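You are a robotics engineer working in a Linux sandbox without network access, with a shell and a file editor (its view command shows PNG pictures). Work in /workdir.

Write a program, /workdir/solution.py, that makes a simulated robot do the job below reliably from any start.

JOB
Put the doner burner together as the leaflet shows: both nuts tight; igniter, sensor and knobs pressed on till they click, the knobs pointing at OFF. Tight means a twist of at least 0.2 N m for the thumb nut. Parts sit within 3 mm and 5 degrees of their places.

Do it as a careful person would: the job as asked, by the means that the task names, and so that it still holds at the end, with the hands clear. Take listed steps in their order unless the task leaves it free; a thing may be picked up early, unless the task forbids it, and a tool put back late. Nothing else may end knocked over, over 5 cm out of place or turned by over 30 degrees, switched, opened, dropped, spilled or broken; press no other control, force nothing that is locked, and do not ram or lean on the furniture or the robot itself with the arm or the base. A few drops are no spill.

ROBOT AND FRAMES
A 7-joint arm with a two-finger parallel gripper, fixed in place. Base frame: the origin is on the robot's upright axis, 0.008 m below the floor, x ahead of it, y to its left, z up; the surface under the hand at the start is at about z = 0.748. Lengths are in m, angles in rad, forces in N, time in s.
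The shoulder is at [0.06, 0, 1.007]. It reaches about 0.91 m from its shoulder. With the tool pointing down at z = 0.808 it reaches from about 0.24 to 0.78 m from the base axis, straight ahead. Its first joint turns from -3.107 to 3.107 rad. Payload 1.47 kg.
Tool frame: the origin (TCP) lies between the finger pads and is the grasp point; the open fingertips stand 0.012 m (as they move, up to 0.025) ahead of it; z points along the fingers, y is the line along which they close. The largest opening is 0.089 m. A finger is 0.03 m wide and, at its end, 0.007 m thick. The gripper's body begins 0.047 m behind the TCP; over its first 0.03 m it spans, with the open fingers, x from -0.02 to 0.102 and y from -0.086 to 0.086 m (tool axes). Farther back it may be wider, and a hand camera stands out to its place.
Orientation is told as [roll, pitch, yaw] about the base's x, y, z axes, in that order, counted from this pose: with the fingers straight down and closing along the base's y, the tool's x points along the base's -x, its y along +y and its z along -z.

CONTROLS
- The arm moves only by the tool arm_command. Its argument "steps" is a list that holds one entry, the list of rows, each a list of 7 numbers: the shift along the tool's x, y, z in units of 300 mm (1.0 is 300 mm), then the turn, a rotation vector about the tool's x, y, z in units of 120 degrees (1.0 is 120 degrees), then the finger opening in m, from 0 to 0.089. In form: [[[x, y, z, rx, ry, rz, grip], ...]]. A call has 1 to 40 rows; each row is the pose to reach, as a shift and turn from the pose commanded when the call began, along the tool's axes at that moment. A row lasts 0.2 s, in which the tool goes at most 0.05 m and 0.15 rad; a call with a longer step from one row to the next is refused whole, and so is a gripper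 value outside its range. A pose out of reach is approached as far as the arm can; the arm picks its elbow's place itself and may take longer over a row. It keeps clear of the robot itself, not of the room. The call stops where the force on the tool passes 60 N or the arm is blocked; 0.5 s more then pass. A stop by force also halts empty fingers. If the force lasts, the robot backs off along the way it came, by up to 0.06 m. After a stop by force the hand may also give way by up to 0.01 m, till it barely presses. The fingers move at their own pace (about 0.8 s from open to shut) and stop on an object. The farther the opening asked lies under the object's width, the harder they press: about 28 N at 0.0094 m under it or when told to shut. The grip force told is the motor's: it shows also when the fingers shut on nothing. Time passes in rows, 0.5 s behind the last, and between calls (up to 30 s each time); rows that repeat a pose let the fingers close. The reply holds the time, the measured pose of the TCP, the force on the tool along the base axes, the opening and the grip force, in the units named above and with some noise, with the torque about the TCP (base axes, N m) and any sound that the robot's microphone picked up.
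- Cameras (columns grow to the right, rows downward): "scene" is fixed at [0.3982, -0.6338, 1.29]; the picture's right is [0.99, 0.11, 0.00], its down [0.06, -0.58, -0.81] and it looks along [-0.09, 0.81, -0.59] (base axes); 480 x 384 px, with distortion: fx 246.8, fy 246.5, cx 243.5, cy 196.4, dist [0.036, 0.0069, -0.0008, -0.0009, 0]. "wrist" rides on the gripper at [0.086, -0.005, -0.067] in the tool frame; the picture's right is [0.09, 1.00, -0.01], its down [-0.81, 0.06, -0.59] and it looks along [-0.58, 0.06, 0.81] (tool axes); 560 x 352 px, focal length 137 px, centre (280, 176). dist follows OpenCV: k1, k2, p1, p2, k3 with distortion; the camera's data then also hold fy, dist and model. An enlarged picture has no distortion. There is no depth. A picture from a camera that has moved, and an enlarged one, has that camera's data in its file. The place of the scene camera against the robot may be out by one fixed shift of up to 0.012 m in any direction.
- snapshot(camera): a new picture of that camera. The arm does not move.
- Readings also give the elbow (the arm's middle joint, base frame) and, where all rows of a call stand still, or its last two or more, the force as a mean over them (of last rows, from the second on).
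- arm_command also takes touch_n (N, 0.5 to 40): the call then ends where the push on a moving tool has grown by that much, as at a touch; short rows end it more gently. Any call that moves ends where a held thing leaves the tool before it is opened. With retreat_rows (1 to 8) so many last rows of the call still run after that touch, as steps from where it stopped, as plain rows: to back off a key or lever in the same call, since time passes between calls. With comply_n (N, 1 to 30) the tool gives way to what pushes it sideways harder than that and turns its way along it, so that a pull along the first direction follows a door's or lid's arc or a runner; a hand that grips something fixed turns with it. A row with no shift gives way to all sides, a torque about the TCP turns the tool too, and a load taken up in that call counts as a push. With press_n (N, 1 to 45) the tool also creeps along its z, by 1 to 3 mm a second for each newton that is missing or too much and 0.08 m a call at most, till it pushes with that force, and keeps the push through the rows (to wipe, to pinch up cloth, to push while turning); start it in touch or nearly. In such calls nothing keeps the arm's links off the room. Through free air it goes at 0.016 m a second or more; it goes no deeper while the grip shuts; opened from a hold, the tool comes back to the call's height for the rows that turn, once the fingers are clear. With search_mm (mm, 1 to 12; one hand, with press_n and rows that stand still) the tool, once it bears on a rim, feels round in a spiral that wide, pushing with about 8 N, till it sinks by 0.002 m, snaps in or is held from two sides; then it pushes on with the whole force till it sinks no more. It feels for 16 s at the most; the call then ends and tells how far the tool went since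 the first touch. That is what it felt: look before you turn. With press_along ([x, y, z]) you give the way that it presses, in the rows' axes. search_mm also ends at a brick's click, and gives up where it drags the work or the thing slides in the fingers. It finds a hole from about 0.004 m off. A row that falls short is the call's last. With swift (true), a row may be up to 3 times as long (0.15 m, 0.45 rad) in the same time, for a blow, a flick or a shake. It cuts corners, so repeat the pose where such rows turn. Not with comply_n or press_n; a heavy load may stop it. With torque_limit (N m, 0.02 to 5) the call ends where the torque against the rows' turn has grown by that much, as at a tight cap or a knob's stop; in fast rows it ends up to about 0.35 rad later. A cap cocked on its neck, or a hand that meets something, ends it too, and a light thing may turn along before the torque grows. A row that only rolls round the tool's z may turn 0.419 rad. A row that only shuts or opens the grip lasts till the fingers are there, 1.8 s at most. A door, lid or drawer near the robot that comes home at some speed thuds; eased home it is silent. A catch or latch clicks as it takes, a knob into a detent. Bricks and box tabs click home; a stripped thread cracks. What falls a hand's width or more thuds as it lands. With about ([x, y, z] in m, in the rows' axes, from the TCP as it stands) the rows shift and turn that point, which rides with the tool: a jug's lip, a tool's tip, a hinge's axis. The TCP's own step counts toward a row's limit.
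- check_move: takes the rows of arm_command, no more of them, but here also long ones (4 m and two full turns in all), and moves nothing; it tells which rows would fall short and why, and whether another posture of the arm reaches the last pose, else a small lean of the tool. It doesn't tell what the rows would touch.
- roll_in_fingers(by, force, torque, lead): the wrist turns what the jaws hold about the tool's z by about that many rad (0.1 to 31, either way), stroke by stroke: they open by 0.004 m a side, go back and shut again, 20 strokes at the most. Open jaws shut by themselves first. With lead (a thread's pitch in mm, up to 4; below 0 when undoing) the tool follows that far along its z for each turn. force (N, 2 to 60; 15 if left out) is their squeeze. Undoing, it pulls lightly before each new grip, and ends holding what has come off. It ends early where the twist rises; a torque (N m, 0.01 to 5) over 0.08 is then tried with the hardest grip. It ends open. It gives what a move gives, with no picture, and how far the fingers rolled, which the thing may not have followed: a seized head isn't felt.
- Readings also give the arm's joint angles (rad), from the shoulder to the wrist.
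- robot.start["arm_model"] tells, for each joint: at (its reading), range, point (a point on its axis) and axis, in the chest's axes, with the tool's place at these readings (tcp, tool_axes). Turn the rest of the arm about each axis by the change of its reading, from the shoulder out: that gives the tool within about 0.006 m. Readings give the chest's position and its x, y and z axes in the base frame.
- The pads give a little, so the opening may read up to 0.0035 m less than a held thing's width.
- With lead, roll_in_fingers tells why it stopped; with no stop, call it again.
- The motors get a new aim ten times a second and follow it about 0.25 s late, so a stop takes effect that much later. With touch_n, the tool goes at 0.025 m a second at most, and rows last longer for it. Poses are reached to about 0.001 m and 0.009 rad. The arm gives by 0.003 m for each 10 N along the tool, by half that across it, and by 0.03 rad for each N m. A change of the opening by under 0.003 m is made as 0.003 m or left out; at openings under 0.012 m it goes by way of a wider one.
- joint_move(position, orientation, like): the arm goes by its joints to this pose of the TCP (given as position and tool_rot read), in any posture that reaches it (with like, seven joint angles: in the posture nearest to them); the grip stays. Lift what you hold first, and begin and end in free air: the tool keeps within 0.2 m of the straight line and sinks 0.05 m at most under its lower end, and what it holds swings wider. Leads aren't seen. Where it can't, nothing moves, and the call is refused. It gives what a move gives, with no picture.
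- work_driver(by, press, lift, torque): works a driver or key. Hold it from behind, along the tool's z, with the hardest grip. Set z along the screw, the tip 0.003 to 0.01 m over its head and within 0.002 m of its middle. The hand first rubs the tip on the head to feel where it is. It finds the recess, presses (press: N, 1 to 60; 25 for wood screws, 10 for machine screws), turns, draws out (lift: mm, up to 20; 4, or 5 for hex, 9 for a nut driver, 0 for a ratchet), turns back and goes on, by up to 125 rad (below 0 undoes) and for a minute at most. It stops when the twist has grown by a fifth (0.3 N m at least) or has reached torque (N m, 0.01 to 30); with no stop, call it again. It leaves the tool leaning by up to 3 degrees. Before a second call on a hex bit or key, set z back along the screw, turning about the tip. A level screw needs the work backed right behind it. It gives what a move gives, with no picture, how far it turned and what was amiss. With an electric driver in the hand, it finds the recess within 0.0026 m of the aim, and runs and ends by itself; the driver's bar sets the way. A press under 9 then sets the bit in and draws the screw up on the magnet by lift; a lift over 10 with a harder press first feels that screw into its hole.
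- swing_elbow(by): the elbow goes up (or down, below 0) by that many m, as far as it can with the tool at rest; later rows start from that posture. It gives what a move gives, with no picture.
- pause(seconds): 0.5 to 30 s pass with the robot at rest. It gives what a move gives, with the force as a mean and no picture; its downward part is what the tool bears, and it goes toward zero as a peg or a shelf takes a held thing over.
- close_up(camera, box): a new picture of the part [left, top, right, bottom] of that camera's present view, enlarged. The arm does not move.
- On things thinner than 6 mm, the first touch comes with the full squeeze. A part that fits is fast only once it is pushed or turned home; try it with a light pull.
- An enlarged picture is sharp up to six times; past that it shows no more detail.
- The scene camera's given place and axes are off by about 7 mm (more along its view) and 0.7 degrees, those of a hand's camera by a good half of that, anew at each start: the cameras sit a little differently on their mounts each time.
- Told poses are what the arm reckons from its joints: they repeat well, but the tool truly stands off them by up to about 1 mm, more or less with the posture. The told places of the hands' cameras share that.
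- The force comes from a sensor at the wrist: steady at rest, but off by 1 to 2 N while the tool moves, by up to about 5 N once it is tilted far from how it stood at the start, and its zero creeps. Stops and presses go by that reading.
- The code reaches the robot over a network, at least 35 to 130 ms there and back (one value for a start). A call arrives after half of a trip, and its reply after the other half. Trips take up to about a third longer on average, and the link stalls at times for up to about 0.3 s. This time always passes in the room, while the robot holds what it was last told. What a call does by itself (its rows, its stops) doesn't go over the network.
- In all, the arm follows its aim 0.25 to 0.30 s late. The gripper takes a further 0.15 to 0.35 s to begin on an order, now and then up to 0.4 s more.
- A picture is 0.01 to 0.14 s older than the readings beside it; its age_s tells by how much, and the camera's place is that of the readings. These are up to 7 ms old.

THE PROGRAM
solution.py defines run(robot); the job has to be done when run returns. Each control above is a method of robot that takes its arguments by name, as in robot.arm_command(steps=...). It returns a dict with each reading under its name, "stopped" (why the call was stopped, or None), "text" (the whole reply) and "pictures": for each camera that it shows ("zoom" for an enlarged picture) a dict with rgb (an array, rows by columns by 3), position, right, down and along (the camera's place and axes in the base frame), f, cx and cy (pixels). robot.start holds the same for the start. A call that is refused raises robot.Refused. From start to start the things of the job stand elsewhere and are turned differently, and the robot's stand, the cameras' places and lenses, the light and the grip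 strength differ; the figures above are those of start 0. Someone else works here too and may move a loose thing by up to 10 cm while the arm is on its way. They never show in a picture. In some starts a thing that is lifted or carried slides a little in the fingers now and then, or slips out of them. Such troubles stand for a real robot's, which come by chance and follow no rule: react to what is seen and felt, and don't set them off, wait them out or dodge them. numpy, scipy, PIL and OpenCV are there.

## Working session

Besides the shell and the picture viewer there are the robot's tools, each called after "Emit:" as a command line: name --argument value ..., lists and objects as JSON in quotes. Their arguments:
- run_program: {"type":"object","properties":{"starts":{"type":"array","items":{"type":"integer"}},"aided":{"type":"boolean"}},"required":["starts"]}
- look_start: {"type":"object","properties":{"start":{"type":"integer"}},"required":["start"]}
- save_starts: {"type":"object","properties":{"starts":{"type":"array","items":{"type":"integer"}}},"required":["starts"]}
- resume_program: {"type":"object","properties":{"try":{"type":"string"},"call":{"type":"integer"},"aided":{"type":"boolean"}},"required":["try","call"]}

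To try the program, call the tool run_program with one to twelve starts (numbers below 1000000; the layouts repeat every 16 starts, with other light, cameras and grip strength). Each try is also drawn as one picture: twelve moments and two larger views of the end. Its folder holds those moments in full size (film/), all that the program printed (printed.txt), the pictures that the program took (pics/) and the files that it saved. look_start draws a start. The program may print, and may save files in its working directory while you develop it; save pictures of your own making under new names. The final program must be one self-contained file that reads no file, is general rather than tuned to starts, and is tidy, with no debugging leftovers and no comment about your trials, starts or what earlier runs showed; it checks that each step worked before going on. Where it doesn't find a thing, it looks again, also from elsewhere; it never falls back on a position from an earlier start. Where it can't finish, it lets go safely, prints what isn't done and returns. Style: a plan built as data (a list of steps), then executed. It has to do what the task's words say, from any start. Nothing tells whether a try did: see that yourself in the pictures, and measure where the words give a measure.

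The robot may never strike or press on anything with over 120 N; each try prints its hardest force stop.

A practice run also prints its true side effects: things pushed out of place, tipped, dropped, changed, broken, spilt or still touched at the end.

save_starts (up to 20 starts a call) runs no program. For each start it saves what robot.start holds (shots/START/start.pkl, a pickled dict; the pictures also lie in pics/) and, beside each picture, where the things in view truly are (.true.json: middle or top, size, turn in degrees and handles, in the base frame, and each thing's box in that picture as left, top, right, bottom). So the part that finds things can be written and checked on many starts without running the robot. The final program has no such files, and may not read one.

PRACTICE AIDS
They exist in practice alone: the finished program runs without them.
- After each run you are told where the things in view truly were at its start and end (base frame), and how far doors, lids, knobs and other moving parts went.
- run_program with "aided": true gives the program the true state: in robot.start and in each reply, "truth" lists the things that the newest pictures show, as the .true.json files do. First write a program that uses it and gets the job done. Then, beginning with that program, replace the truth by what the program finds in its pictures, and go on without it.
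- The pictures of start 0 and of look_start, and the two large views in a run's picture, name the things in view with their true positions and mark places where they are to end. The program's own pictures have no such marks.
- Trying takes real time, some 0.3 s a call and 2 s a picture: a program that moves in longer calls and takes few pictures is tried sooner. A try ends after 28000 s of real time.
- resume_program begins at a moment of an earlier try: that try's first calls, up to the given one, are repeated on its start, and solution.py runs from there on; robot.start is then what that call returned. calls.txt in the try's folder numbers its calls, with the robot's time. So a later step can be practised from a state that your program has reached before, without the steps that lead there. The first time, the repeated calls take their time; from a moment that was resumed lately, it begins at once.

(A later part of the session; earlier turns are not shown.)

```bash
cd /workdir && cat src/e_arm.py src/g_eye.py src/h_scene.py
```

```text
# ---------------------------------------------------------------- the arm

FINGERS_DOWN = np.diag([-1.0, 1.0, -1.0])
SHOULDER = np.array([0.06, 0.0, 1.007])
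WIDE_OPEN = 0.089
ROW_SHIFT, ROW_TURN, MOST_ROWS = 0.045, 0.14, 40
MOST_STRETCH, MOST_ROLL = 0.642, 2.65
HARDEST_PUSH = 50.0


def attitude(yaw, lean=(0.0, 0.0, 0.0)):
    """Tool axes: fingers down, turned by yaw, then leaned by a level rotation vector."""
    return turn(lean) @ turn_z(yaw) @ FINGERS_DOWN


def yaw_and_lean(R):
    lean = swing(-UP, R[:, 2])
    return bearing(-(turn(-lean) @ R)[:, 0]), lean


def wrist_offset(pose):
    return pose.p - 0.247 * pose.R[:, 2] - SHOULDER


def stretch(pose):
    """The distance from the shoulder to the wrist's joint that the pose takes."""
    offset = wrist_offset(pose)
    along = offset @ pose.R[:, 2]
    return np.hypot(along, np.sqrt(max(offset @ offset - along ** 2, 0)) - 0.076)


def roll(pose):
    """Roughly the angle of the last joint; zero where the hand camera points away from the robot."""
    return wrap(bearing(wrist_offset(pose)) - np.pi - yaw_and_lean(pose.R)[0])


def reachable(pose):
    return stretch(pose) < MOST_STRETCH and abs(roll(pose)) < MOST_ROLL and norm(wrist_offset(pose)[:2]) > 0.19


def outward(point, angle):
    """The rotation vector that leans the fingers away from the robot."""
    return np.cross(heading(bearing(point - SHOULDER)), UP) * angle


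def leaned(pose, about=None, most_stretch=MOST_STRETCH):
    """The pose leaned outward about a point just as far as the arm needs to reach it."""
    step = outward(pose.p, 0.01)
    for _ in range(100):
        if stretch(pose) < most_stretch:
            break
        pose = pose.turned(step, about)
    return pose


def poses_between(a, b, pace=ROW_SHIFT):
    """Poses on the straight way from a to b, turning the way that the last joint allows."""
    (yaw, lean), (last_yaw, last_lean) = yaw_and_lean(a.R), yaw_and_lean(b.R)
    allowed = wrap(bearing(wrist_offset(b)) - bearing(wrist_offset(a))) - roll(b) + roll(a)
    change = allowed + wrap(last_yaw - yaw - allowed)
    n = int(max(norm(b.p - a.p) / pace, (abs(change) + norm(last_lean - lean)) / ROW_TURN)) + 1
    poses = [Pose(a.p + t * (b.p - a.p), attitude(yaw + t * change, lean + t * (last_lean - lean)))
             for t in np.arange(1, n + 1) / n]
    return [leaned(pose, most_stretch=MOST_STRETCH + 0.003) for pose in poses]


class Arm:
    """Moves the tool to poses in the base frame and keeps the last readings."""

    def __init__(self, robot):
        self.robot = robot
        self.opening = WIDE_OPEN
        self.heard = ""
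        self.read(robot.start)
        self.aim = self.pose

    def read(self, reply):
        self.reply = reply
        self.pose = Pose(np.array(reply["position"], float),
                         Rotation.from_euler("xyz", reply["tool_rot"]).as_matrix() @ FINGERS_DOWN)
        self.force = np.array(reply.get("mean force", reply["ft_force"]), float)
        self.torque = np.array(reply["ft_torque"], float)
        self.width = reply["grip_width"]
        self.heard += "".join(line for line in reply["text"].splitlines() if line.startswith("heard"))
        return reply

    def follow(self, poses, **options):
        """Runs through the poses, a row each. Tells whether the call was stopped on its way."""
        for first in range(0, len(poses), MOST_ROWS):
            part = poses[first:first + MOST_ROWS]
            steps = [self.aim.inverse() * pose for pose in part]
            rows = [[*(s.p / 0.3), *(turn_vector(s.R) / np.radians(120)), self.opening] for s in steps]
            reply = self.read(self.robot.arm_command(steps=[np.round(rows, 8).tolist()], **options))
            self.aim = part[-1]
            if reply["stopped"] or "out of reach" in reply["text"]:
                self.aim = self.pose
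                return True
        return False

    def move(self, pose, pace=ROW_SHIFT, **options):
        return self.follow(poses_between(self.aim, pose, pace), **options)

    def grip(self, opening):
        self.opening = float(np.clip(opening, 0, WIDE_OPEN))
        self.follow([self.aim] * 2)
        return self.width

    def go(self, pose, pace=ROW_SHIFT):
        if self.move(pose, pace) and self.reply["stopped"]:
            raise Trouble(f"the arm was stopped ({self.reply['stopped']})")

    def settle(self, pose):
        """Goes to a pose in free air and takes out what is left of the error."""
        self.go(pose, 0.02)
        for _ in range(2):
            shift, twist = self.pose.p - pose.p, turn_vector(self.pose.R @ pose.R.T)
            if norm(shift) < 0.7 * MM and norm(twist) < 0.008:
                break
            self.aim = pose.shifted(0.8 * shift).turned(0.8 * twist)
            self.go(pose)

    def lower(self, pose, pace=0.003):
        """Goes slowly to the pose or till something bears the tool. Gives the height that is left."""
        for _ in range(5):
            height = self.pose.p[2]
            if not self.move(pose, pace, touch_n=3.5) or height - self.pose.p[2] < MM:
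                break
        return self.pose.p[2] - pose.p[2]

    def feel_for_hole(self):
        self.follow([self.aim] * 5, press_n=6, press_along=(-UP @ self.aim.R).tolist(), search_mm=3.5)
        self.aim = self.pose

    def push_till_snap(self):
        """Pushes down harder and harder, steering against the arm's bending, and eases off the same way."""
        start, free = self.pose, self.force
        aims, bends, pushes = [self.aim], [], []
        drift = np.zeros(3)
        while "snap" not in self.heard and norm(self.aim.p - self.pose.p) < 0.032 and start.p[2] - self.pose.p[2] < 0.01:
            astray = (self.pose.p - start.p - 0.3 * MM * (self.force - free)) * [1, 1, 0]
            drift += 0.3 * astray
            askew = turn_vector(self.pose.R @ start.R.T)
            aims.append(self.aim.shifted(-0.0018 * UP - 0.7 * astray - drift).turned(-0.7 * askew))
            if self.follow(aims[-1:]):
                break
            bends.append([*(self.aim.p - self.pose.p), *turn_vector(self.aim.R @ self.pose.R.T)])
            pushes.append(self.force[2] - free[2])
        way = aims[::-1]
        if "snap" not in self.heard and pushes and 15 < pushes[-1] < HARDEST_PUSH:
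            give = np.polyfit(pushes, bends, 1)[0]
            further = [way[0].shifted(more * give[:3]).turned(more * give[3:])
                       for more in np.linspace(0, HARDEST_PUSH - pushes[-1], 9)]
            way = further + further[-1:] * 3 + further[::-2] + way
        self.follow(way)

    def swing_to(self, pose):
        """Goes by the joints to a pose high in free air, ending with the elbow up."""
        like = [bearing(wrist_offset(pose)), 0.1, 0, 1.9, 0, 1.2, roll(pose)]
        orientation = Rotation.from_matrix(pose.R @ FINGERS_DOWN).as_euler("xyz")
        self.read(self.robot.joint_move(position=pose.p.tolist(), orientation=orientation.tolist(),
                                        like=np.array(like).tolist()))
        self.aim = self.pose

    def unfold(self):
        """Takes up an easy posture from which all of the table is in reach."""
        angle = np.clip(bearing(self.pose.p - SHOULDER), -1, 1)
        self.swing_to(Pose(SHOULDER + 0.45 * heading(angle) + 0.07 * UP, attitude(angle - np.pi)))

    def keep_elbow_up(self):
        """Raises the elbow if it has swung aside. Tells whether the posture is a good one."""
        if abs(self.reply["joint angles"][2]) > 0.6:
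            self.read(self.robot.swing_elbow(by=0.2))
        return abs(self.reply["joint angles"][2]) < 1.0


# ---------------------------------------------------------------- the hand camera

BESIDE_FINGERS, UNDER_FINGERS = 0.21, 0.48     # how far a line of sight slants from the tool's z
CALIBRATION_VIEWS = [   # distance, turn round the case, lean, opening
    (0.32, 0, 0, 0.08), (0.21, -1.2, 0, 0.07), (0.21, -2.3, 0, 0.055), (0.21, 0, 0.45, 0.03),
    (0.21, 1.2, 0, 0.04), (0.21, 2.3, 0, 0.06), (0.18, 0, 0, WIDE_OPEN)]


class Eye:
    def __init__(self, arm):
        self.arm = arm
        self.whole = View(arm.robot.snapshot(camera="wrist")["pictures"]["wrist"])
        self.seat = arm.pose.inverse() * self.whole.told
        self.mount = Pose()

    def viewpoint(self, target, distance, side=0.0, slant=BESIDE_FINGERS, lean=0.0):
        """A tool pose that shows the target from that distance; side turns the hand round it."""
        R = attitude(bearing(target - SHOULDER) - np.pi + side, outward(target, lean))
        sight = np.array([-np.sin(slant), 0, np.cos(slant)])
        return leaned(Pose(target - R @ (self.seat.p + distance * sight), R), target, MOST_STRETCH - 0.01)

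    def close_up(self, target, width, height=None):
        """An enlarged picture that covers so many m round the target."""
        whole, arm = self.whole, self.arm
        whole.pose = arm.pose * self.seat * self.mount
        full = np.array([whole.width, whole.height])
        share = np.clip((np.array([width, height or width]) / whole.pixel_size(target) / full).max(), 1 / 6, 0.9)
        half = full * share / 2
        middle = np.clip(whole.project(target), half, full - half)
        box = np.round([*(middle - half), *(middle + half)]).astype(int).tolist()
        picture = arm.robot.close_up(camera="wrist", box=box)["pictures"]["zoom"]
        return View(picture, self.mount, [hand(arm.pose, arm.width, whole=False)])

    def finger_view(self):
        arm = self.arm
        view = self.close_up(arm.pose.out([0, 0, 0.012]), 0.12, 0.06)
        view.blockers = []
        return view, Body("fingers", finger_outline(arm.width), arm.pose)

    def calibrate(self, case, views, finger_views):
        """Fits the camera's mount together with the case's pose and size. Gives the case."""
        x = np.zeros(13)
        spread = np.array([0.05, 0.05, 0.05, 0, 0, 0.2, 0.1] + [0.004, 0.004, 0.008, 0.01, 0.01, 0.01])

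        def mount(y):
            return Pose(y[7:10], turn(y[10:]))

        for window in (14, 12, 10, 8, 6, 5, 4, 3, 2, 2, 1.5, 1, 1):
            pairs = [(view, None) for view in views] + (finger_views if window <= 2 else [])
            found = []
            for view, fingers in pairs:
                view.pose = view.told * mount(x)
                found.append(find_edges(view, fingers or displaced(case, x), window * MM))

            def errors_of(y):
                return np.concatenate([edge_errors(view, fingers or displaced(case, y), edges, view.told * mount(y))
                                       for (view, fingers), edges in zip(pairs, found)])

            x = robust_solve(errors_of, x, found, window * MM, spread)
        self.mount = mount(x)
        return displaced(case, x)


# ---------------------------------------------------------------- what is known of the table

UPRIGHT = [np.eye(3)]
ON_ITS_SIDE, UPSIDE_DOWN = turn([np.pi / 2, 0, 0]), turn([np.pi, 0, 0])
STANCES = {"tile": UPRIGHT, "guard": UPRIGHT, "spacer": UPRIGHT + [ON_ITS_SIDE],
           "igniter": UPRIGHT + [ON_ITS_SIDE], "sensor": UPRIGHT + [ON_ITS_SIDE],
           "nut": UPRIGHT + [UPSIDE_DOWN, ON_ITS_SIDE],
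           "knob": UPRIGHT + [turn([0, angle, 0]) for angle in (-2.26, 2.26, np.pi)]}
NUDGES = 0.0035 * np.vstack([np.zeros(3), np.eye(3), -np.eye(3)])
GOOD_MATCH = 0.56


def covers(body, points):
    """Whether the body lies over or under the points."""
    return body.hides(points * [1, 1, 0], 1000 * UP, 0)


@dataclass
class Obstacles:
    points: np.ndarray
    table_z: float

    def room(self, body, most=0.02, below=0.0005):
        """The body's distance from whatever stands higher than so far below its lowest point."""
        lowest = body.cloud[:, 2].min()
        if lowest < self.table_z - 0.001:
            return -1.0
        points = self.points[self.points[:, 2] > lowest - below]
        local, margin = body.into(points), most / MM
        near = ((local > body.shape.cloud.min(0) - margin) & (local < body.shape.cloud.max(0) + margin)).all(1)
        return body.distance(points[near]).min(initial=most)


class Scene:
    def __init__(self, views, table_tone, case):
        self.table_tone, self.case, self.scale = table_tone, case, case.scale
        self.table_z = case.out([0, 0, -CASE_HEIGHT])[2]
        self.sheet = Sheet(views, self.table_z, 0.004)
        self.inland = self.table_map()
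        self.leaflet = find_leaflet(self.sheet, table_tone, case)
        self.board = self.rest = None
        self.board = self.large("board", views, 0, [self.scale])
        self.rest = self.large("rest", views, 0, [0.94, 0.98, 1.02, 1.06])
        self.loose = []
        self.fitted = {}    # by step: the part's pose in the case's frame

    def table_map(self):
        """How far each cell of the sheet lies inside the table's edge."""
        plain = (norm((self.sheet.tones - self.table_tone)[..., 1:]) < 0.07) & self.sheet.seen
        table = largest_patch(ndimage.binary_opening(plain, iterations=2)).astype(np.uint8)
        cv2.fillConvexPoly(table, cv2.convexHull(cv2.findNonZero(table)), 1)
        return ndimage.distance_transform_edt(table) * self.sheet.cell

    def on_table(self, points, margin=0.005):
        cells = (points - self.sheet.points[0, 0])[..., 1::-1] / self.sheet.cell
        inside = sample(self.inland, cells) > margin
        return inside & ~covers(self.leaflet, points) if self.leaflet else inside

    def part(self, kind, pose):
        return Body(kind, SHAPES[kind], pose, self.scale)

    def assembly(self, without=None):
        return [self.part(step.kind, self.case.pose * pose) for step, pose in self.fitted.items() if step is not without]

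    def things(self, without=None):
        everything = [self.case, self.leaflet, self.board, self.rest, *self.loose, *self.assembly(without)]
        return [body for body in everything if body is not None and body is not without]

    def obstacles(self, without=None):
        points = np.vstack([body.cloud for body in self.things(without)])
        return Obstacles(points[points[:, 2] > self.table_z + 0.002], self.table_z)

    def levels(self, point, within):
        """The heights of the flat tops within that distance of the point."""
        round_it = point + within * heading(np.arange(8) * np.pi / 4)
        heights = np.full(8, self.table_z)
        for body, top in ((self.board, BOARD_TOP), (self.case, 0)):
            if body:
                heights[covers(body, round_it)] = body.out([0, 0, top])[2]
        return set(heights)

    def large(self, kind, views, height, scales):
        def allowed(points):
            taken = [body.distance(points) < 0.02 for body in (self.case, self.board) if body]
            return self.on_table(points, 0.02) & ~np.any(taken, 0)

        score, body = find_large(kind, views, self.table_z + height, self.table_tone, scales, allowed)
        return level_fit(views, body, size=0.03 * (kind != "guard")) if score > 0.15 else None

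    def guesses(self, view, kind, stances, near=None, within=np.inf):
        """Likely places of a kind of part in one picture, with their scores."""
        looks = LOOKS[kind]
        sheet = Sheet([view], self.table_z + 0.012 if near is None else near[2], looks.cell)
        likeness = sheet.likeness(looks, self.table_tone)
        spots = np.flatnonzero(ndimage.uniform_filter(likeness, int(0.7 * SHAPES[kind].width * MM / looks.cell)) > 0.55)
        points = sheet.points.reshape(-1, 3)
        if near is None:
            spots = spots[self.on_table(points[spots]) & ~self.case.hides(points[spots], view.pose.p)]
        else:
            spots = spots[norm(points[spots] - near) < within]
        groups = np.floor(points[spots, :2] / (30 * looks.cell)) @ [1, 1000]
        found = []
        for group in np.unique(groups):
            some = spots[groups == group]
            foot = points[some].mean(0)
            for level, R in product(self.levels(foot, 0.03), stances):
                body = resting(kind, self.scale, R, np.append(foot[:2], level))
                score, body = sheet.best_turn(body, view.pose.p, some, likeness)
                if score > 0.25 and level in self.levels(body.middle, 0.012):
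                    found.append((score, body))
        return found

    def recognise(self, views, guess):
        """The part that close views show about where it is guessed to be; None if they show none."""
        kind, others = guess.kind, [body for body in self.things() if body is not self.board]
        starts = [guess.at(guess.pose.shifted(shift)) for shift in NUDGES]
        if kind == "guard":
            starts += [guess.at(guess.pose.turned(guess.pose.R[:, 0] * angle)) for angle in (-0.1, 0.1)]
        else:
            for R in STANCES[kind]:
                found = sorted(self.guesses(views[-1], kind, [R], guess.middle, 0.03), key=lambda pair: -pair[0])
                starts += [body for _, body in found[:2]]
        fits = [level_fit(views, body, others) for body in starts]
        if kind == "knob":
            fits = [level_fit(views, pointed(views, body), others) if body.axis[2] > 0.9 else body for body in fits]
        fits.sort(key=lambda body: -match(views, body, others))
        freedom = [0.01, 0.01, 0.01, 0.3, 0.3, 0.2 * (LOOKS[kind].period > 0), 0]
        tipped = [fit(views, body, freedom, windows, others, body.pose.R)
                  for body in fits[:4] for windows in ((5, 4, 3, 3, 2, 2, 1.5, 1, 1), (2, 1.5, 1, 1))]
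        score, part = best_match(views, tipped, others)
        if score < GOOD_MATCH:
            return None
        lies_flat = kind != "guard" and match(views, fits[0], others) > score - 0.05
        return fits[0] if lies_flat else part
```

```bash
cd /workdir && cat src/d_vision.py src/f_search.py
```

```text
# ---------------------------------------------------------------- pictures and shape fitting

class View:
    """A picture with its camera; mount corrects the camera's told pose."""

    def __init__(self, picture, mount=Pose(), blockers=()):
        self.rgb = np.asarray(picture["rgb"], np.float32)
        self.height, self.width = self.rgb.shape[:2]
        self.f, self.centre = picture["f"], np.array([picture["cx"], picture["cy"]]) - 0.5
        axes = np.column_stack([picture["right"], picture["down"], picture["along"]])
        self.told = Pose(np.array(picture["position"], float), Rotation.from_matrix(axes).as_matrix())
        self.pose = self.told * mount
        self.blockers = list(blockers)
        self.layers = {}

    def project(self, points, pose=None):
        q = (pose or self.pose).into(points)
        return self.centre + self.f * q[..., :2] / np.maximum(q[..., 2:], 1e-4)

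    def onto_level(self, pixels, z):
        flat = (np.asarray(pixels, float) - self.centre) / self.f
        rays = np.concatenate([flat, np.ones_like(flat[..., :1])], -1) @ self.pose.R.T
        return self.pose.p + rays * (z - self.pose.p[2]) / np.minimum(rays[..., 2:], -1e-3)

    def holds(self, pixels, border=1):
        return ((pixels >= border) & (pixels <= [self.width - 1 - border, self.height - 1 - border])).all(-1)

    def sees(self, points, others=()):
        seen = self.holds(self.project(points), 2)
        for body in [*self.blockers, *others]:
            seen &= ~body.hides(points, self.pose.p)
        return seen

    def pixel_size(self, points):
        return np.maximum(self.pose.into(points)[..., 2], 0.02) / self.f

    def layer(self, blur):
        """Brightness and two colour differences, blurred."""
        blur = 0.7 * 1.5 ** max(0, round(np.log(max(blur, 0.1) / 0.7) / np.log(1.5)))
        if blur not in self.layers:
            mix = np.array([[0.33, 0.34, 0.33], [1.0, 0.0, -1.0], [0.6, -1.2, 0.6]], np.float32)
            self.layers[blur] = cv2.GaussianBlur(self.rgb @ mix.T, (0, 0), blur)
        return self.layers[blur], blur


def sample(image, pixels):
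    """Bilinear look-up at pixels of any array shape (..., 2)."""
    flat = pixels.reshape(-1, 2).astype(np.float32)
    padded = np.vstack([flat, np.zeros((-len(flat) % 512 or 512, 2), np.float32)]).reshape(-1, 512, 2)
    values = cv2.remap(image, padded, None, cv2.INTER_LINEAR, borderMode=cv2.BORDER_REPLICATE)
    return values.reshape(-1, *image.shape[2:])[:len(flat)].reshape(*pixels.shape[:-1], *image.shape[2:])


@dataclass
class Edges:
    """The visible edge samples of a body in one view, and where the picture shows them."""
    local: np.ndarray
    pixels: np.ndarray
    normals: np.ndarray
    signs: np.ndarray
    sizes: np.ndarray
    found: np.ndarray = None
    weights: np.ndarray = None


def expected_edges(view, body, others=()):
    samples = body.shape.visible_edges(body.into(view.pose.p))
    samples = samples[view.sees(body.out(samples[:, :3]), others)]
    points = body.out(samples[:, :3])
    pixels = view.project(points)
    along = unit(view.project(body.out(samples[:, :3] + 0.1 * samples[:, 3:6])) - pixels)
    normals = np.column_stack([along[:, 1], -along[:, 0]])
    return Edges(samples[:, :3], pixels, normals, samples[:, 6], view.pixel_size(points))


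def colour_step(image, spots, gap, signs):
    """The size of the colour step of the wanted sign across the spots: plain and as a contrast."""
    ahead, behind = sample(image, spots + gap), sample(image, spots - gap)
    step = ahead - behind
    size = np.sqrt(np.einsum("...i,...i", step, step)) * (step[..., 0] * signs >= 0)
    return size, size / (40 + (ahead[..., 0] + behind[..., 0]) / 2)


def clearness(contrast):
    return contrast ** 2 / (contrast ** 2 + 0.05 ** 2)


def find_edges(view, body, window, others=()):
    """Looks up to window (m) to either side of each expected edge sample."""
    edges = expected_edges(view, body, others)
    if len(edges.local) == 0:
        return replace(edges, found=edges.pixels, weights=np.zeros(0))
    reach = np.maximum(window / edges.sizes, 1.5)
    image, blur = view.layer(np.median(reach) / 8)
    grid = np.linspace(-1.0, 1.0, 25)
    normals = edges.normals[:, None]
    spots = edges.pixels[:, None] + (reach[:, None] * grid)[..., None] * normals
    gap = (0.5 + 0.8 * blur) * normals
    size, contrast = colour_step(image, spots, gap, edges.signs[:, None])
    left, middle, right = size[:, :-2], size[:, 1:-1], size[:, 2:]
    merit = ((middle >= left) & (middle > right)) * np.sqrt(contrast[:, 1:-1]) * np.exp(-grid[1:-1] ** 2)
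    rows, best = np.arange(len(merit)), merit.argmax(1)
    a, b, c = left[rows, best], middle[rows, best], right[rows, best]
    offset = grid[best + 1] + np.clip((c - a) / (2 * (2 * b - a - c) + 1e-9), -0.5, 0.5) * (grid[1] - grid[0])
    edges.found = edges.pixels + (offset * reach)[:, None] * edges.normals
    edges.weights = clearness(contrast[rows, best + 1]) * (merit[rows, best] > 0) * view.holds(edges.found)
    return edges


def edge_errors(view, body, edges, camera=None):
    moved = view.project(body.out(edges.local), camera) - edges.found
    return (moved * edges.normals).sum(1) * edges.sizes


def robust_solve(errors_of, x, found, window, spread, rounds=4):
    """A Gauss-Newton step with Cauchy weights; spread is how far each unknown may be from zero."""
    weights = np.concatenate([edges.weights for edges in found])
    tolerance = np.maximum(0.3 * window, 0.4 * np.concatenate([edges.sizes for edges in found]))
    errors = errors_of(x)
    jacobian = np.column_stack([(errors_of(x + d) - errors) / 1e-5 for d in 1e-5 * np.eye(len(x))])
    prior = 1 / np.maximum(spread, 1e-9) ** 2
    move = np.zeros(len(x))
    for _ in range(rounds):
        w = weights / (1 + ((errors + jacobian @ move) / tolerance) ** 2) / (3 * tolerance) ** 2
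        move = -np.linalg.solve((jacobian.T * w) @ jacobian + np.diag(prior),
                                jacobian.T @ (w * errors) + prior * x)
    return x + move


def displaced(body, x, axes=np.eye(3)):
    """The body shifted by x[:3], turned about its middle by x[3:6] and grown by x[6]."""
    pose = body.pose.turned(axes @ x[3:6], body.middle).shifted(axes @ x[:3])
    return replace(body, pose=pose, scale=body.scale * (1 + x[6]))


def match(views, body, others=()):
    """The share of the body's expected edges that the views show where they should be."""
    hits = []
    for view in views:
        edges = find_edges(view, body, 0.8 * MM, others)
        tolerance = np.maximum(0.6 * MM, 1.0 * edges.sizes)
        hits.append(edges.weights * np.exp(-(edge_errors(view, body, edges) / tolerance) ** 2))
    hits = np.concatenate(hits)
    return hits.sum() / (len(hits) + 5)


def fit(views, body, spread, windows=(4, 2.5, 1.5, 1, 0.7), others=(), axes=np.eye(3)):
    """Moves the body onto its edges. Spread: freedom in shift (3), turn (3) and size."""
    x = np.zeros(7)
    for window in windows:
        found = [find_edges(view, displaced(body, x, axes), window * MM, others) for view in views]

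        def errors_of(y):
            moved = displaced(body, y, axes)
            return np.concatenate([edge_errors(view, moved, edges) for view, edges in zip(views, found)])

        x = robust_solve(errors_of, x, found, window * MM, np.asarray(spread, float))
    return displaced(body, x, axes)


# ---------------------------------------------------------------- searching pictures for things

@dataclass(frozen=True)
class Looks:
    """What a kind looks like. Tones are brightness, warmth and greenness against the table's."""
    low: tuple
    high: tuple
    swatches: np.ndarray    # points of the shape that have such a tone
    cell: float             # the grain of the search
    period: float           # the turn about its axis after which it looks the same; 0 if it is round


def patch(xs, ys, zs):
    return np.stack(np.meshgrid(xs, ys, zs), -1).reshape(-1, 3)


PROBE_SWATCHES = patch([-2, 2], [-2, 2], [18, 24, 30])
LOOKS = {
    "case": Looks((-3, -1, -1), (-0.15, 1, 1), np.vstack([patch(range(-125, 126, 50), [25, 45], 0),
                                                          patch(range(-45, 46, 10), [-62, -34], 0)]), 0.004, 2 * np.pi),
    "board": Looks((-0.5, 0.4, -0.3), (0.7, 1.1, 0.3), patch(range(-100, 101, 50), [-60, 0, 60], 8), 0.004, 2 * np.pi),
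    "rest": Looks((-0.8, 0.35, -0.3), (0.9, 1.2, 0.3), patch([-105, 105], range(-30, 31, 10), 14), 0.003, np.pi),
    "guard": Looks((-0.6, 0.05, -0.2), (2, 0.5, 0.2), patch([-168, -156, 156, 168], [-18, 18], 8), 0.003, np.pi),
    "tile": Looks((-0.1, 0.05, -0.2), (2, 0.7, 0.2), patch([-24, -8, 8, 24], [-14, 0, 14], 6), 0.002, np.pi),
    "igniter": Looks((-0.3, 0.05, -0.2), (2, 0.5, 0.15), PROBE_SWATCHES, 0.001, 0),
    "sensor": Looks((-1.4, 0.55, -0.5), (0.3, 2.5, 0.08), PROBE_SWATCHES, 0.001, 0),
    "spacer": Looks((-3, -0.3, -0.3), (-0.5, 0.6, 0.3), patch([-4, 4], [-4, 4], [8, 14]), 0.001, 0),
    "nut": Looks((-1.0, 0.15, -0.05), (2, 2.5, 0.7), ring_samples(0, 0, 11, 9, 5)[:, :3], 0.001, 0),
    "knob": Looks((-3, 0.0, -0.3), (0.1, 0.5, 0.3), ring_samples(0, 0, 8, 13, 7)[:, :3], 0.002, 2 * np.pi),
}


def tones(view, blur):
    red, green, blue = np.moveaxis(np.log(cv2.GaussianBlur(view.rgb, (0, 0), blur) + 10), -1, 0)
    bright = (red + green + blue) / 3
    return np.dstack([bright - np.median(bright), red - blue, green - (red + blue) / 2])


class Sheet:
    """Views laid flat onto the level z, as a grid of tones."""

    def __init__(self, views, z, cell):
        corners = np.vstack([v.onto_level(patch([0, v.width], [0, v.height], 0)[:, :2], z) for v in views])
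        low, high = np.clip([corners.min(0), corners.max(0)], [0.0, -1.0, 0], [1.1, 1.0, 2])
        axes = [np.arange(low[i], high[i] + 2 * cell, cell) for i in (0, 1)]
        self.points = np.stack(np.meshgrid(*axes, z, indexing="ij"), -1)[:, :, 0]
        self.z, self.cell = z, cell
        self.tones = np.zeros(self.points.shape, np.float32)
        off_centre = np.full(self.points.shape[:2], np.inf)
        for view in views:
            pixels = view.project(self.points)
            offset = np.abs(pixels / [view.width, view.height] - 0.5).max(-1)
            better = (offset < off_centre) & (offset < 0.5)
            better[better] = view.sees(self.points[better])
            if better.any():
                blur = 0.4 * cell / np.median(view.pixel_size(self.points[better]))
                self.tones[better] = sample(tones(view, blur), pixels[better])
                off_centre[better] = offset[better]
        self.seen = np.isfinite(off_centre)

    @cached_property
    def grain(self):
        """The way that edges run, as complex numbers of twice their angle, up to 1 in size."""
        dx, dy = (ndimage.gaussian_filter(self.tones, (0.6, 0.6, 0), order) for order in ((1, 0, 0), (0, 1, 0)))
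        way = ndimage.gaussian_filter(((dy - 1j * dx) ** 2).sum(-1), 0.7)
        size = ndimage.gaussian_filter((dx ** 2 + dy ** 2).sum(-1), 0.7)
        return (way / (size + 0.03 ** 2) * ndimage.binary_erosion(self.seen, iterations=3)).astype(np.complex64)

    def likeness(self, looks, table_tone):
        tone = self.tones - table_tone
        outside = np.maximum(np.maximum(looks.low - tone, tone - looks.high), 0) / [0.15, 0.05, 0.05]
        return (np.exp(-(outside ** 2).sum(-1)) * self.seen).astype(np.float32)

    def shadow(self, points, eye):
        """Where the points appear on the sheet."""
        return eye + (points - eye) * (self.z - eye[2]) / (points[..., 2:] - eye[2])

    def best_place(self, body, eye, spots, likeness):
        """Tries the body's middle at each of the spots (cell numbers). Gives the best score and body."""
        samples = body.shape.visible_edges(body.into(eye))
        samples = samples[::len(samples) // 130 + 1]
        middle = self.shadow(body.middle, eye)

        def cells(local):
            steps = np.round((self.shadow(body.out(local), eye) - middle) / self.cell).astype(int)
            return spots[:, None] + steps[:, 0] * self.seen.shape[1] + steps[:, 1]

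        ends = [self.shadow(body.out(samples[:, :3] + t * samples[:, 3:6]), eye) for t in (0, 0.1)]
        way = (unit(ends[1] - ends[0]) @ [1, -1j, 0]).astype(np.complex64) ** 2
        score = (self.grain.take(cells(samples[:, :3]), mode="clip") @ way).real / len(way)
        score *= likeness.take(cells(LOOKS[body.kind].swatches), mode="clip").mean(1)
        shift = self.points.reshape(-1, 3)[spots[score.argmax()]] - middle
        return score.max(), body.at(body.pose.shifted(shift * (eye[2] - body.middle[2]) / (eye[2] - self.z)))

    def best_turn(self, body, eye, spots, likeness):
        """Like best_place, but also turns the body: coarsely, and finely if that looks promising."""
        def best_among(yaws):
            return best_of(self.best_place(body.at(body.pose.turned(UP * yaw, body.middle)), eye, spots, likeness)
                           for yaw in yaws)

        yaws = yaws_to_try(body.kind, LOOKS[body.kind].period if abs(body.axis[2]) > 0.9 else 2 * np.pi)
        best = best_among(yaws[::3])
        return best_among(yaws) if best[0] > 0.4 and len(yaws) > 1 else best


def resting(kind, scale, R, foot):
    """A body with these axes whose middle is over the point foot and which rests on its level."""
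    body = Body(kind, SHAPES[kind], Pose(R=R), scale)
    return body.at(Pose(foot - [*body.middle[:2], body.cloud[:, 2].min()], R))


def yaws_to_try(kind, period):
    step = 1.5 * LOOKS[kind].cell / (SHAPES[kind].radius * MM)
    return np.linspace(0, period, int(period / step) + 1, endpoint=False)


def best_of(scored):
    return max(scored, key=lambda pair: pair[0], default=(0.0, None))


def level_fit(views, body, others=(), size=0.0):
    """Fits a roughly placed body that stays on its level; it may grow or shrink by about size."""
    looks = LOOKS[body.kind]
    turns = looks.period > 0 or abs(body.axis[2]) < 0.9
    windows = np.geomspace(1 + 2 * looks.cell / MM, 1, 6)
    return fit(views, body, [0.02, 0.02, 0, 0, 0, 0.3 * turns, size], windows, others)


def best_match(views, bodies, others=()):
    return best_of((match(views, body, others), body) for body in bodies)


def pointed(views, knob):
    """The upright knob, turned so that its mark lies on the white stripe."""
    strips = np.stack([patch(x, range(5, 15), 28) for x in (0, -3.6, 3.6)])

    def stripe(view, body):
        image, _ = view.layer(0.7 * MM / view.pixel_size(body.middle))
        middle, *flanks = sample(image, view.project(body.out(strips)))[..., 0].mean(1)
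        return middle - max(flanks)

    turned = [knob.at(knob.pose.turned(knob.axis * angle)) for angle in np.arange(0, 2 * np.pi, 0.06)]
    return max(turned, key=lambda body: sum(stripe(view, body) for view in views))


def in_fingers(view, part, tool):
    """Where a held part is, which may have slid down the fingers or tipped between them."""
    pads = tool.out([0, 0, 0.015])

    def merit(body):
        moved = body.pose * part.pose.inverse()
        slid = np.abs((moved.out(pads) - pads) @ tool.R)
        return match([view], body) - slid @ [40, 0, 8] - 0.7 * norm(turn_vector(moved.R))

    tips = np.linspace(-0.18, 0.18, 13 if part.kind == "guard" else 5)
    starts = [part.at(part.pose.turned(tool.R[:, 1] * tip, pads).shifted(tool.R @ slide * MM))
              for tip in tips for slide in patch([-2.5, 0, 2.5], 0, range(0, 13, 3))]
    spread = [0.0003, 0.001, 0.002, 0.01, 0.03, 0.01, 0]
    return max((fit([view], body, spread, (2.5, 1.5, 1, 0.7), axes=tool.R) for body in starts), key=merit)


def find_large(kind, views, level, table_tone, scales, allowed):
    """The best place on a level for one of the large flat things, with its score."""
    looks = LOOKS[kind]
    sheet = Sheet(views, resting(kind, 1, np.eye(3), UP * level).out(looks.swatches[0])[2], looks.cell)
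    likeness = sheet.likeness(looks, table_tone)
    busy = ndimage.uniform_filter(np.abs(sheet.grain), 9) > 0.25
    spots = np.flatnonzero((busy | (likeness > 0.5)) & allowed(sheet.points))
    return best_of(sheet.best_place(resting(kind, scale, turn_z(yaw), UP * level), 100 * UP, spots, likeness)
                   for scale in scales for yaw in yaws_to_try(kind, looks.period) if len(spots))


def largest_patch(mask):
    labels, _ = ndimage.label(mask)
    return labels == np.bincount(labels.ravel(), minlength=2)[1:].argmax() + 1


def find_leaflet(sheet, table_tone, case):
    """The room that the leaflet takes: it leans back from the front edge of the pale patch behind the case."""
    pale = sheet.likeness(LOOKS["guard"], table_tone) > 0.5
    pale &= (case.into(sheet.points)[..., 1] > 88) & (norm(sheet.points - case.middle) < 0.5)
    points = sheet.points[largest_patch(ndimage.binary_opening(ndimage.binary_closing(pale, iterations=2), iterations=3))]
    if len(points) * sheet.cell ** 2 < 0.01:
        return None
    fronts = []
    for yaw in np.arange(-0.7, 0.7, 0.02):
        R = case.pose.R @ turn_z(yaw)
        local = points @ R
        front = local[local[:, 1] < np.percentile(local[:, 1], 0.5) + 0.02]
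        fronts.append((len(front), (R, front.min(0), front.max(0))))
    R, low, high = best_of(fronts)[1]
    shape = Shape([Box(-15, (high[0] - low[0]) / MM + 15, 0, 350, -12, 0)], grain=12)
    return Body("leaflet", shape, Pose(R @ low, R @ turn([1.0, 0, 0])))
```

```bash
cd /workdir && cat src/i_grasps.py src/j_plan.py src/k_looking.py
```

```text
# ---------------------------------------------------------------- choosing grasps

@dataclass(frozen=True, eq=False)
class Hold:
    """A way to hold a part, in its own frame and in mm."""
    width: float
    turns: np.ndarray       # the turns about the part's axis that take its y to the line of closing
    points: np.ndarray      # what the pads should cover, before that turn
    spare: float            # the fingers stay this high above the part's foot


def turns(count, first=0.0):
    return first + np.arange(count) * 2 * np.pi / count


PROBE_HOLD = Hold(12, turns(24), patch(0, 0, range(17, 36)), 17)
HOLDS = {   # the first hold of a kind is the one in which it is put in
    "tile": [Hold(45, turns(2), patch(range(-12, 13, 3), 0, range(6, 13)), 5.3),
             Hold(65, turns(2, np.pi / 2), patch(range(-12, 13, 3), 0, range(6, 13)), 3)],
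    "igniter": [PROBE_HOLD],
    "sensor": [PROBE_HOLD],
    "spacer": [Hold(18, turns(24), patch(0, 0, range(7, 22)), 7)],
    "guard": [Hold(56, turns(2), patch(range(-12, 13, 3), 0, range(-2, 8)), -4)],
    "nut": [Hold(27.5, turns(24), patch(0, 0, range(5, 14)), 3.5)],
    "knob": [Hold(12, turns(2, np.pi / 2), patch(range(-12, 13, 3), 0, range(15, 27)), 13.5),
             Hold(38, turns(24), patch(0, 0, range(3, 11)), 2)],
}
SHOULDER_HOLD = Hold(8.2, turns(24), patch(0, 0, range(39, 48)), 40)
PRESS_HOLDS = {"igniter": SHOULDER_HOLD, "sensor": SHOULDER_HOLD, "knob": HOLDS["knob"][0]}
PITCHES = np.radians([0, 4, -4, 8, -8, 13, -13, 18, -18, 24, -24, 30, -30, 37, -37, 45, -45, 55, -55, 65, -65])
LEAST_ROOM = 0.0012


@dataclass(frozen=True, eq=False)
class Grasp:
    tool: Pose
    width: float
    opening: float
    cost: float


def grasp_of(part, hold, about, pitch, floor, spare):
    """The grasp that covers most of the hold with the fingers over the floor and over spare, if any."""
    closing = part.pose.R @ turn_z(about) @ [0, 1, 0]
    if abs(closing[2]) > 0.3:
        return None
    along = turn(closing * pitch) @ unit(closing * closing[2] - UP)
    R = np.column_stack([np.cross(closing, along), closing, along])
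    width = hold.width * part.scale * MM
    points = part.out(hold.points @ turn_z(about).T)
    offsets = patch(np.arange(-14, 14.1, 1), 0, np.arange(-2, 16, 0.5)) * MM
    tips = points.mean(0) + offsets @ R.T
    corners = tips[:, None] + np.outer([-0.016, 0.016], R[:, 0])
    free = (corners[..., 2].min(1) - (width / 2 + 0.012) * abs(closing[2]) > floor + 0.002)
    free &= part.into(corners)[..., 2].min(1) >= spare
    local = (points - tips[:, None]) @ R
    covered = ((np.abs(local[..., 0]) < 0.013) & (local[..., 2] < -0.0005)).mean(1) * free
    best = (covered - 8 * np.abs(offsets[:, 0]) - 2 * offsets[:, 2]).argmax()
    if covered[best] < 0.2:
        return None
    return Grasp(Pose(tips[best] - along * tip_depth(width), R), width, width, 0.5 * (1 - covered[best]))


def strain(tool):
    """The cost of a pose for the arm: leaning, rolling and stretching."""
    if not reachable(tool):
        return np.inf
    return angle_between(-UP, tool.R[:, 2]) + 0.02 * roll(tool) ** 2 + 4 * max(stretch(tool) - 0.63, 0)


def crowding(room):
    return np.inf if room < LEAST_ROOM else max(1 - room / 0.009, 0) ** 2


def cheapest(options, further_cost):
    """Options are (cost, thing); further_cost(thing) gives (more cost, result) and is slow."""
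    best = (np.inf, None)
    for cost, thing in sorted(options, key=lambda option: option[0]):
        if cost >= best[0]:
            break
        more, result = further_cost(thing)
        if cost + more < best[0]:
            best = (cost + more, result)
    return best


def best_release(in_hand, width, targets, obstacles, rise=0.0, most_tilt=0.0):
    """The cheapest tool pose that lowers the held part by rise onto one of the targets, with its cost."""
    options = []
    for target in targets:
        wanted = (target * in_hand.inverse()).shifted(UP * rise)
        if stretch(wanted) < MOST_STRETCH + 0.3 * most_tilt:
            tool = leaned(wanted, target.p + UP * rise)
            tilt = angle_between(tool.R[:, 2], wanted.R[:, 2])
            if tilt <= most_tilt + 1e-6:
                options.append((strain(tool) + 5 * tilt, tool.shifted(-UP * rise)))
    return cheapest(options, lambda tool: (crowding(obstacles.room(hand(tool, width + 0.005))), tool))


def best_grasp(part, holds, obstacles, release_cost, keep_spare=True):
    """The cheapest grasp, counting what release_cost(part's pose in the hand, width) adds; or None."""
    floor = obstacles.table_z if part.kind == "guard" else part.cloud[:, 2].min()
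    grasps = [grasp_of(part, hold, about, pitch, floor, hold.spare if keep_spare else -np.inf)
              for hold in holds for about in hold.turns for pitch in PITCHES]

    def further_cost(grasp):
        cost, play = min((crowding(obstacles.room(hand(grasp.tool, grasp.width + play))) + extra, play)
                         for play, extra in ((0.014, 0), (0.009, 0.1), (0.005, 0.4)))
        if np.isfinite(cost):
            in_hand = grasp.tool.inverse() * part.pose
            cost += release_cost(in_hand, grasp.width) - angle_between(-part.axis, grasp.tool.R[:, 2])
        return cost, replace(grasp, opening=grasp.width + play)

    options = [(g.cost + strain(g.tool) + angle_between(-part.axis, g.tool.R[:, 2]), g) for g in grasps if g]
    return cheapest(options, further_cost)[1]


# ---------------------------------------------------------------- the plan

@dataclass(frozen=True, eq=False)
class Step:
    """One part goes to its spot on the case. Heights are those of its foot over the case's top, in mm."""
    name: str
    kind: str
    spot: tuple
    mouth: float            # where it meets its pocket, socket, stud or stem
    rest: float             # how far it goes in by its own weight
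    home: float             # where it ends
    ways: int               # in how many turns about its axis it fits
    finish: str = ""        # "click" or "screw"


PLAN = [
    *(Step(f"tile {n}", "tile", spot, RIM_TOP, 0, 0, 2) for n, spot in enumerate(POCKETS, 1)),
    Step("igniter", "igniter", SOCKETS[0], SOCKET_TOP, 3.5, 2, 24, "click"),
    Step("sensor", "sensor", SOCKETS[1], SOCKET_TOP, 3.5, 2, 24, "click"),
    *(Step(f"spacer {n}", "spacer", spot, STUD_TOP, 0, 0, 24) for n, spot in enumerate(STUDS, 1)),
    Step("guard", "guard", (0, STUDS[0][1]), STUD_TOP, 22, 22, 2),
    *(Step(f"nut {n}", "nut", spot, STUD_TOP, 37.5, 30, 24, "screw") for n, spot in enumerate(STUDS, 1)),
    *(Step(f"knob {n}", "knob", spot, STEM_TOP, 7, 5.5, 1, "click") for n, spot in enumerate(DIALS, 1)),
]


# ---------------------------------------------------------------- getting about and looking

ROUGH_TABLE_Z = 0.742
SURVEY_RINGS = [(0.33, 1.25, 4), (0.55, 1.2, 5), (0.78, 1.1, 6)]    # distance, half the sweep, pictures


class Scout:
    """Moves the hand clear of things and keeps the scene up to date."""

    def __init__(self, robot):
        self.arm = Arm(robot)
        self.eye = Eye(self.arm)
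        self.scene = None
        self.held = None    # the part in the fingers, in the tool's frame

    def load(self, tool):
        """All that rides on the tool."""
        return [hand(tool, max(self.arm.width, self.arm.opening))] + ([self.held.at(tool * self.held.pose)] if self.held else [])

    def raised(self, tool, height):
        lowest = min(body.cloud[:, 2].min() for body in self.load(tool))
        return leaned(tool.shifted(UP * max(0, self.scene.table_z + height - lowest)))

    def fly_over(self, goal, least_height=0.075):
        """Rises, and goes over the goal at a height at which the way is free."""
        obstacles = self.scene.obstacles()
        for height in np.arange(least_height, 0.32, 0.02):
            start, end = self.raised(self.arm.aim, height), self.raised(goal, height)
            if all(obstacles.room(body, below=0.012) > 0.012
                   for tool in poses_between(start, end, 0.02) for body in self.load(tool)):
                break
        if norm(start.p - self.arm.aim.p) > 0.003:
            self.arm.go(start, 0.025)
        self.arm.go(end, 0.035 if self.held else ROW_SHIFT)
        if abs(self.arm.reply["joint angles"][2]) > 0.6:
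            self.arm.raise_elbow()

    def travel(self, goal):
        self.fly_over(goal)
        if norm(goal.p - self.arm.aim.p) > MM:
            self.arm.go(goal, 0.03)

    def sweep(self, side=0.0):
        """Pictures of the whole table within reach."""
        views = []
        for n, (distance, half, count) in enumerate(SURVEY_RINGS):
            for angle in np.linspace(half, -half, count) * (-1) ** n + 0.3 * side:
                target = np.append((SHOULDER + distance * heading(angle))[:2], ROUGH_TABLE_Z)
                (self.travel if self.scene else self.arm.go)(self.eye.viewpoint(target, 0.4, side))
                views.append(self.eye.close_up(target, 0.49, 0.3))
        return views

    def get_bearings(self):
        """Finds the case, calibrates the camera on it and takes stock of the parts."""
        arm, eye = self.arm, self.eye
        arm.unfold()
        for side in (0.0, 0.6, -0.6):
            views = self.sweep(side)
            sheet = Sheet(views, ROUGH_TABLE_Z, 0.004)
            ahead = sheet.seen & (norm(sheet.points[..., :2] - [0.55, 0]) < 0.35)
            table_tone = np.median(sheet.tones[ahead], 0) * [0, 1, 1]
            score, case = find_large("case", views, ROUGH_TABLE_Z, table_tone, [0.97, 1.03],
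                                     lambda points: norm((points - SHOULDER)[..., :2]) < 0.85)
            if score < 0.3:
                continue
            case_views, finger_views = [], []
            for distance, turn_by, lean, opening in CALIBRATION_VIEWS:
                arm.opening = opening
                arm.go(eye.viewpoint(case.pose.p, distance, turn_by, lean=lean))
                case_views.append(eye.close_up(case.pose.p, 0.44, 0.2))
                finger_views.append(eye.finger_view())
            case = eye.calibrate(case, case_views, finger_views)
            if match(case_views, case) > 0.5:
                break
            eye.mount = Pose()
        else:
            raise Trouble("the burner case was not found")
        for view in views:
            view.pose = view.told * eye.mount
        self.scene = Scene(views, table_tone, case)
        for kind in ("guard", "tile", "knob", "spacer", "nut", "sensor", "igniter"):
            self.take_stock(kind, views, UPRIGHT, trust=0.62)

    def take_stock(self, kind, views, stances, trust=np.inf, near=None):
        """Follows up the likeliest places in the views till no part of the kind is missing."""
        scene = self.scene
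        if kind == "guard":
            leads = [(1.0, scene.large(kind, views, REST_TOP * MM, [scene.scale]), views)]
        else:
            leads = [(*guess, [view]) for view in views for guess in scene.guesses(view, kind, stances, near)]
        tried = []
        for score, guess, shown_in in sorted(leads, key=lambda lead: -lead[0]):
            known = [body for body in scene.things() if body.kind == kind]
            if not guess or len(known) >= sum(step.kind == kind for step in PLAN) or len(tried) > 5:
                break
            if all(norm((guess.middle - body.middle)[:2]) > 0.9 * guess.radius for body in known + tried):
                part = level_fit(shown_in, guess)
                if score * match(shown_in, part) < trust:
                    part = self.inspect(guess)
                (scene.loose if part else tried).append(part or guess)

    def two_views(self, body):
        """Close-ups of the body's place from two sides."""
        distance, field = 0.17 + 0.7 * body.radius, 0.07 + 1.3 * body.radius
        obstacles = self.scene.obstacles()
        for distance, middle in product((distance, distance + 0.06, distance + 0.15), (0, 0.8, -0.8, 1.6, -1.6)):
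            tools = [self.eye.viewpoint(body.middle, distance, middle + side, UNDER_FINGERS) for side in (-0.8, 0.8)]
            if all(reachable(tool) and obstacles.room(hand(tool, WIDE_OPEN), below=0.015) > 0.015 for tool in tools):
                break
        views = []
        for tool in tools:
            self.travel(tool)
            views.append(self.eye.close_up(body.middle, field))
        return views

    def inspect(self, guess):
        """Takes a close look at a loose part that should be about there. Gives it, or None."""
        scene, kind = self.scene, guess.kind
        views, others = self.two_views(guess), [body for body in scene.things() if body.kind != "board"]
        guesses = [guess]
        if kind != "guard":
            found = scene.guesses(views[-1], kind, STANCES[kind], guess.middle, 0.03)
            guesses += [body for _, body in sorted(found, key=lambda pair: -pair[0])[:4]]
        fits = [level_fit(views, body, others) for body in guesses]
        score, part = best_of((match(views, body, others), body) for body in fits)
        spin = 0.2 * (LOOKS[kind].period > 0)
        tipped = fit(views, part, [0.01, 0.01, 0.01, 0.3, 0.3, spin, 0], (5, 4, 3, 3, 2, 2, 1.5, 1, 1), others, part.pose.R)
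        if match(views, tipped, others) > score + 0.05 * (kind != "guard"):
            score, part = match(views, tipped, others), tipped
        return part if score > GOOD_MATCH else None

    def look_round(self, point, side, field=0.5):
        point = np.append(point[:2], self.scene.table_z + 0.015)
        self.travel(self.eye.viewpoint(point, 0.38, side))
        return point, [self.eye.close_up(point, field, 0.3)]

    def locate(self, kind):
        """A loose part of the kind, freshly measured. What is not where it was is searched for."""
        scene = self.scene
        for side in (0.0, 0.7, -0.7, None):
            known = [body for body in scene.loose if body.kind == kind]
            for guess in sorted(known, key=lambda body: -body.middle[2]):
                scene.loose.remove(guess)
                part = self.inspect(guess)
                if part:
                    scene.loose.append(part)
                    return part
                count = len(scene.loose)
                near, views = self.look_round(guess.middle, 0.0, 0.45 + guess.radius)
                self.take_stock(kind, views, STANCES[kind], near=near)
                if len(scene.loose) > count:
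                    return scene.loose[-1]
            if side is not None:
                self.take_stock(kind, self.sweep(side), STANCES[kind])
        raise Lost(f"no {kind} was found")

    def sight_case(self, spot):
        """Measures the case afresh from where the hand is, near a spot on it."""
        scene = self.scene
        others = scene.assembly() + self.load(self.arm.pose)[1:]
        views = [self.eye.close_up(spot, 0.3, 0.16)]
        case = fit(views, scene.case, [0.01, 0.01, 0, 0, 0, 0.03, 0], (4, 3, 2, 1.5, 1, 1), others)
        if match(views, case, others) > 0.45:
            scene.case = case
            return True
        _, views = self.look_round(scene.case.middle, 0.0, 0.7)
        others = scene.assembly() + self.load(self.arm.pose)[1:]
        _, found = find_large("case", views, scene.table_z, scene.table_tone, [scene.scale], scene.on_table)
        fits = [level_fit(views, body, others) for body in (scene.case, found) if body]
        scene.case = best_of((match(views, body, others), body) for body in fits)[1]
        return False
```

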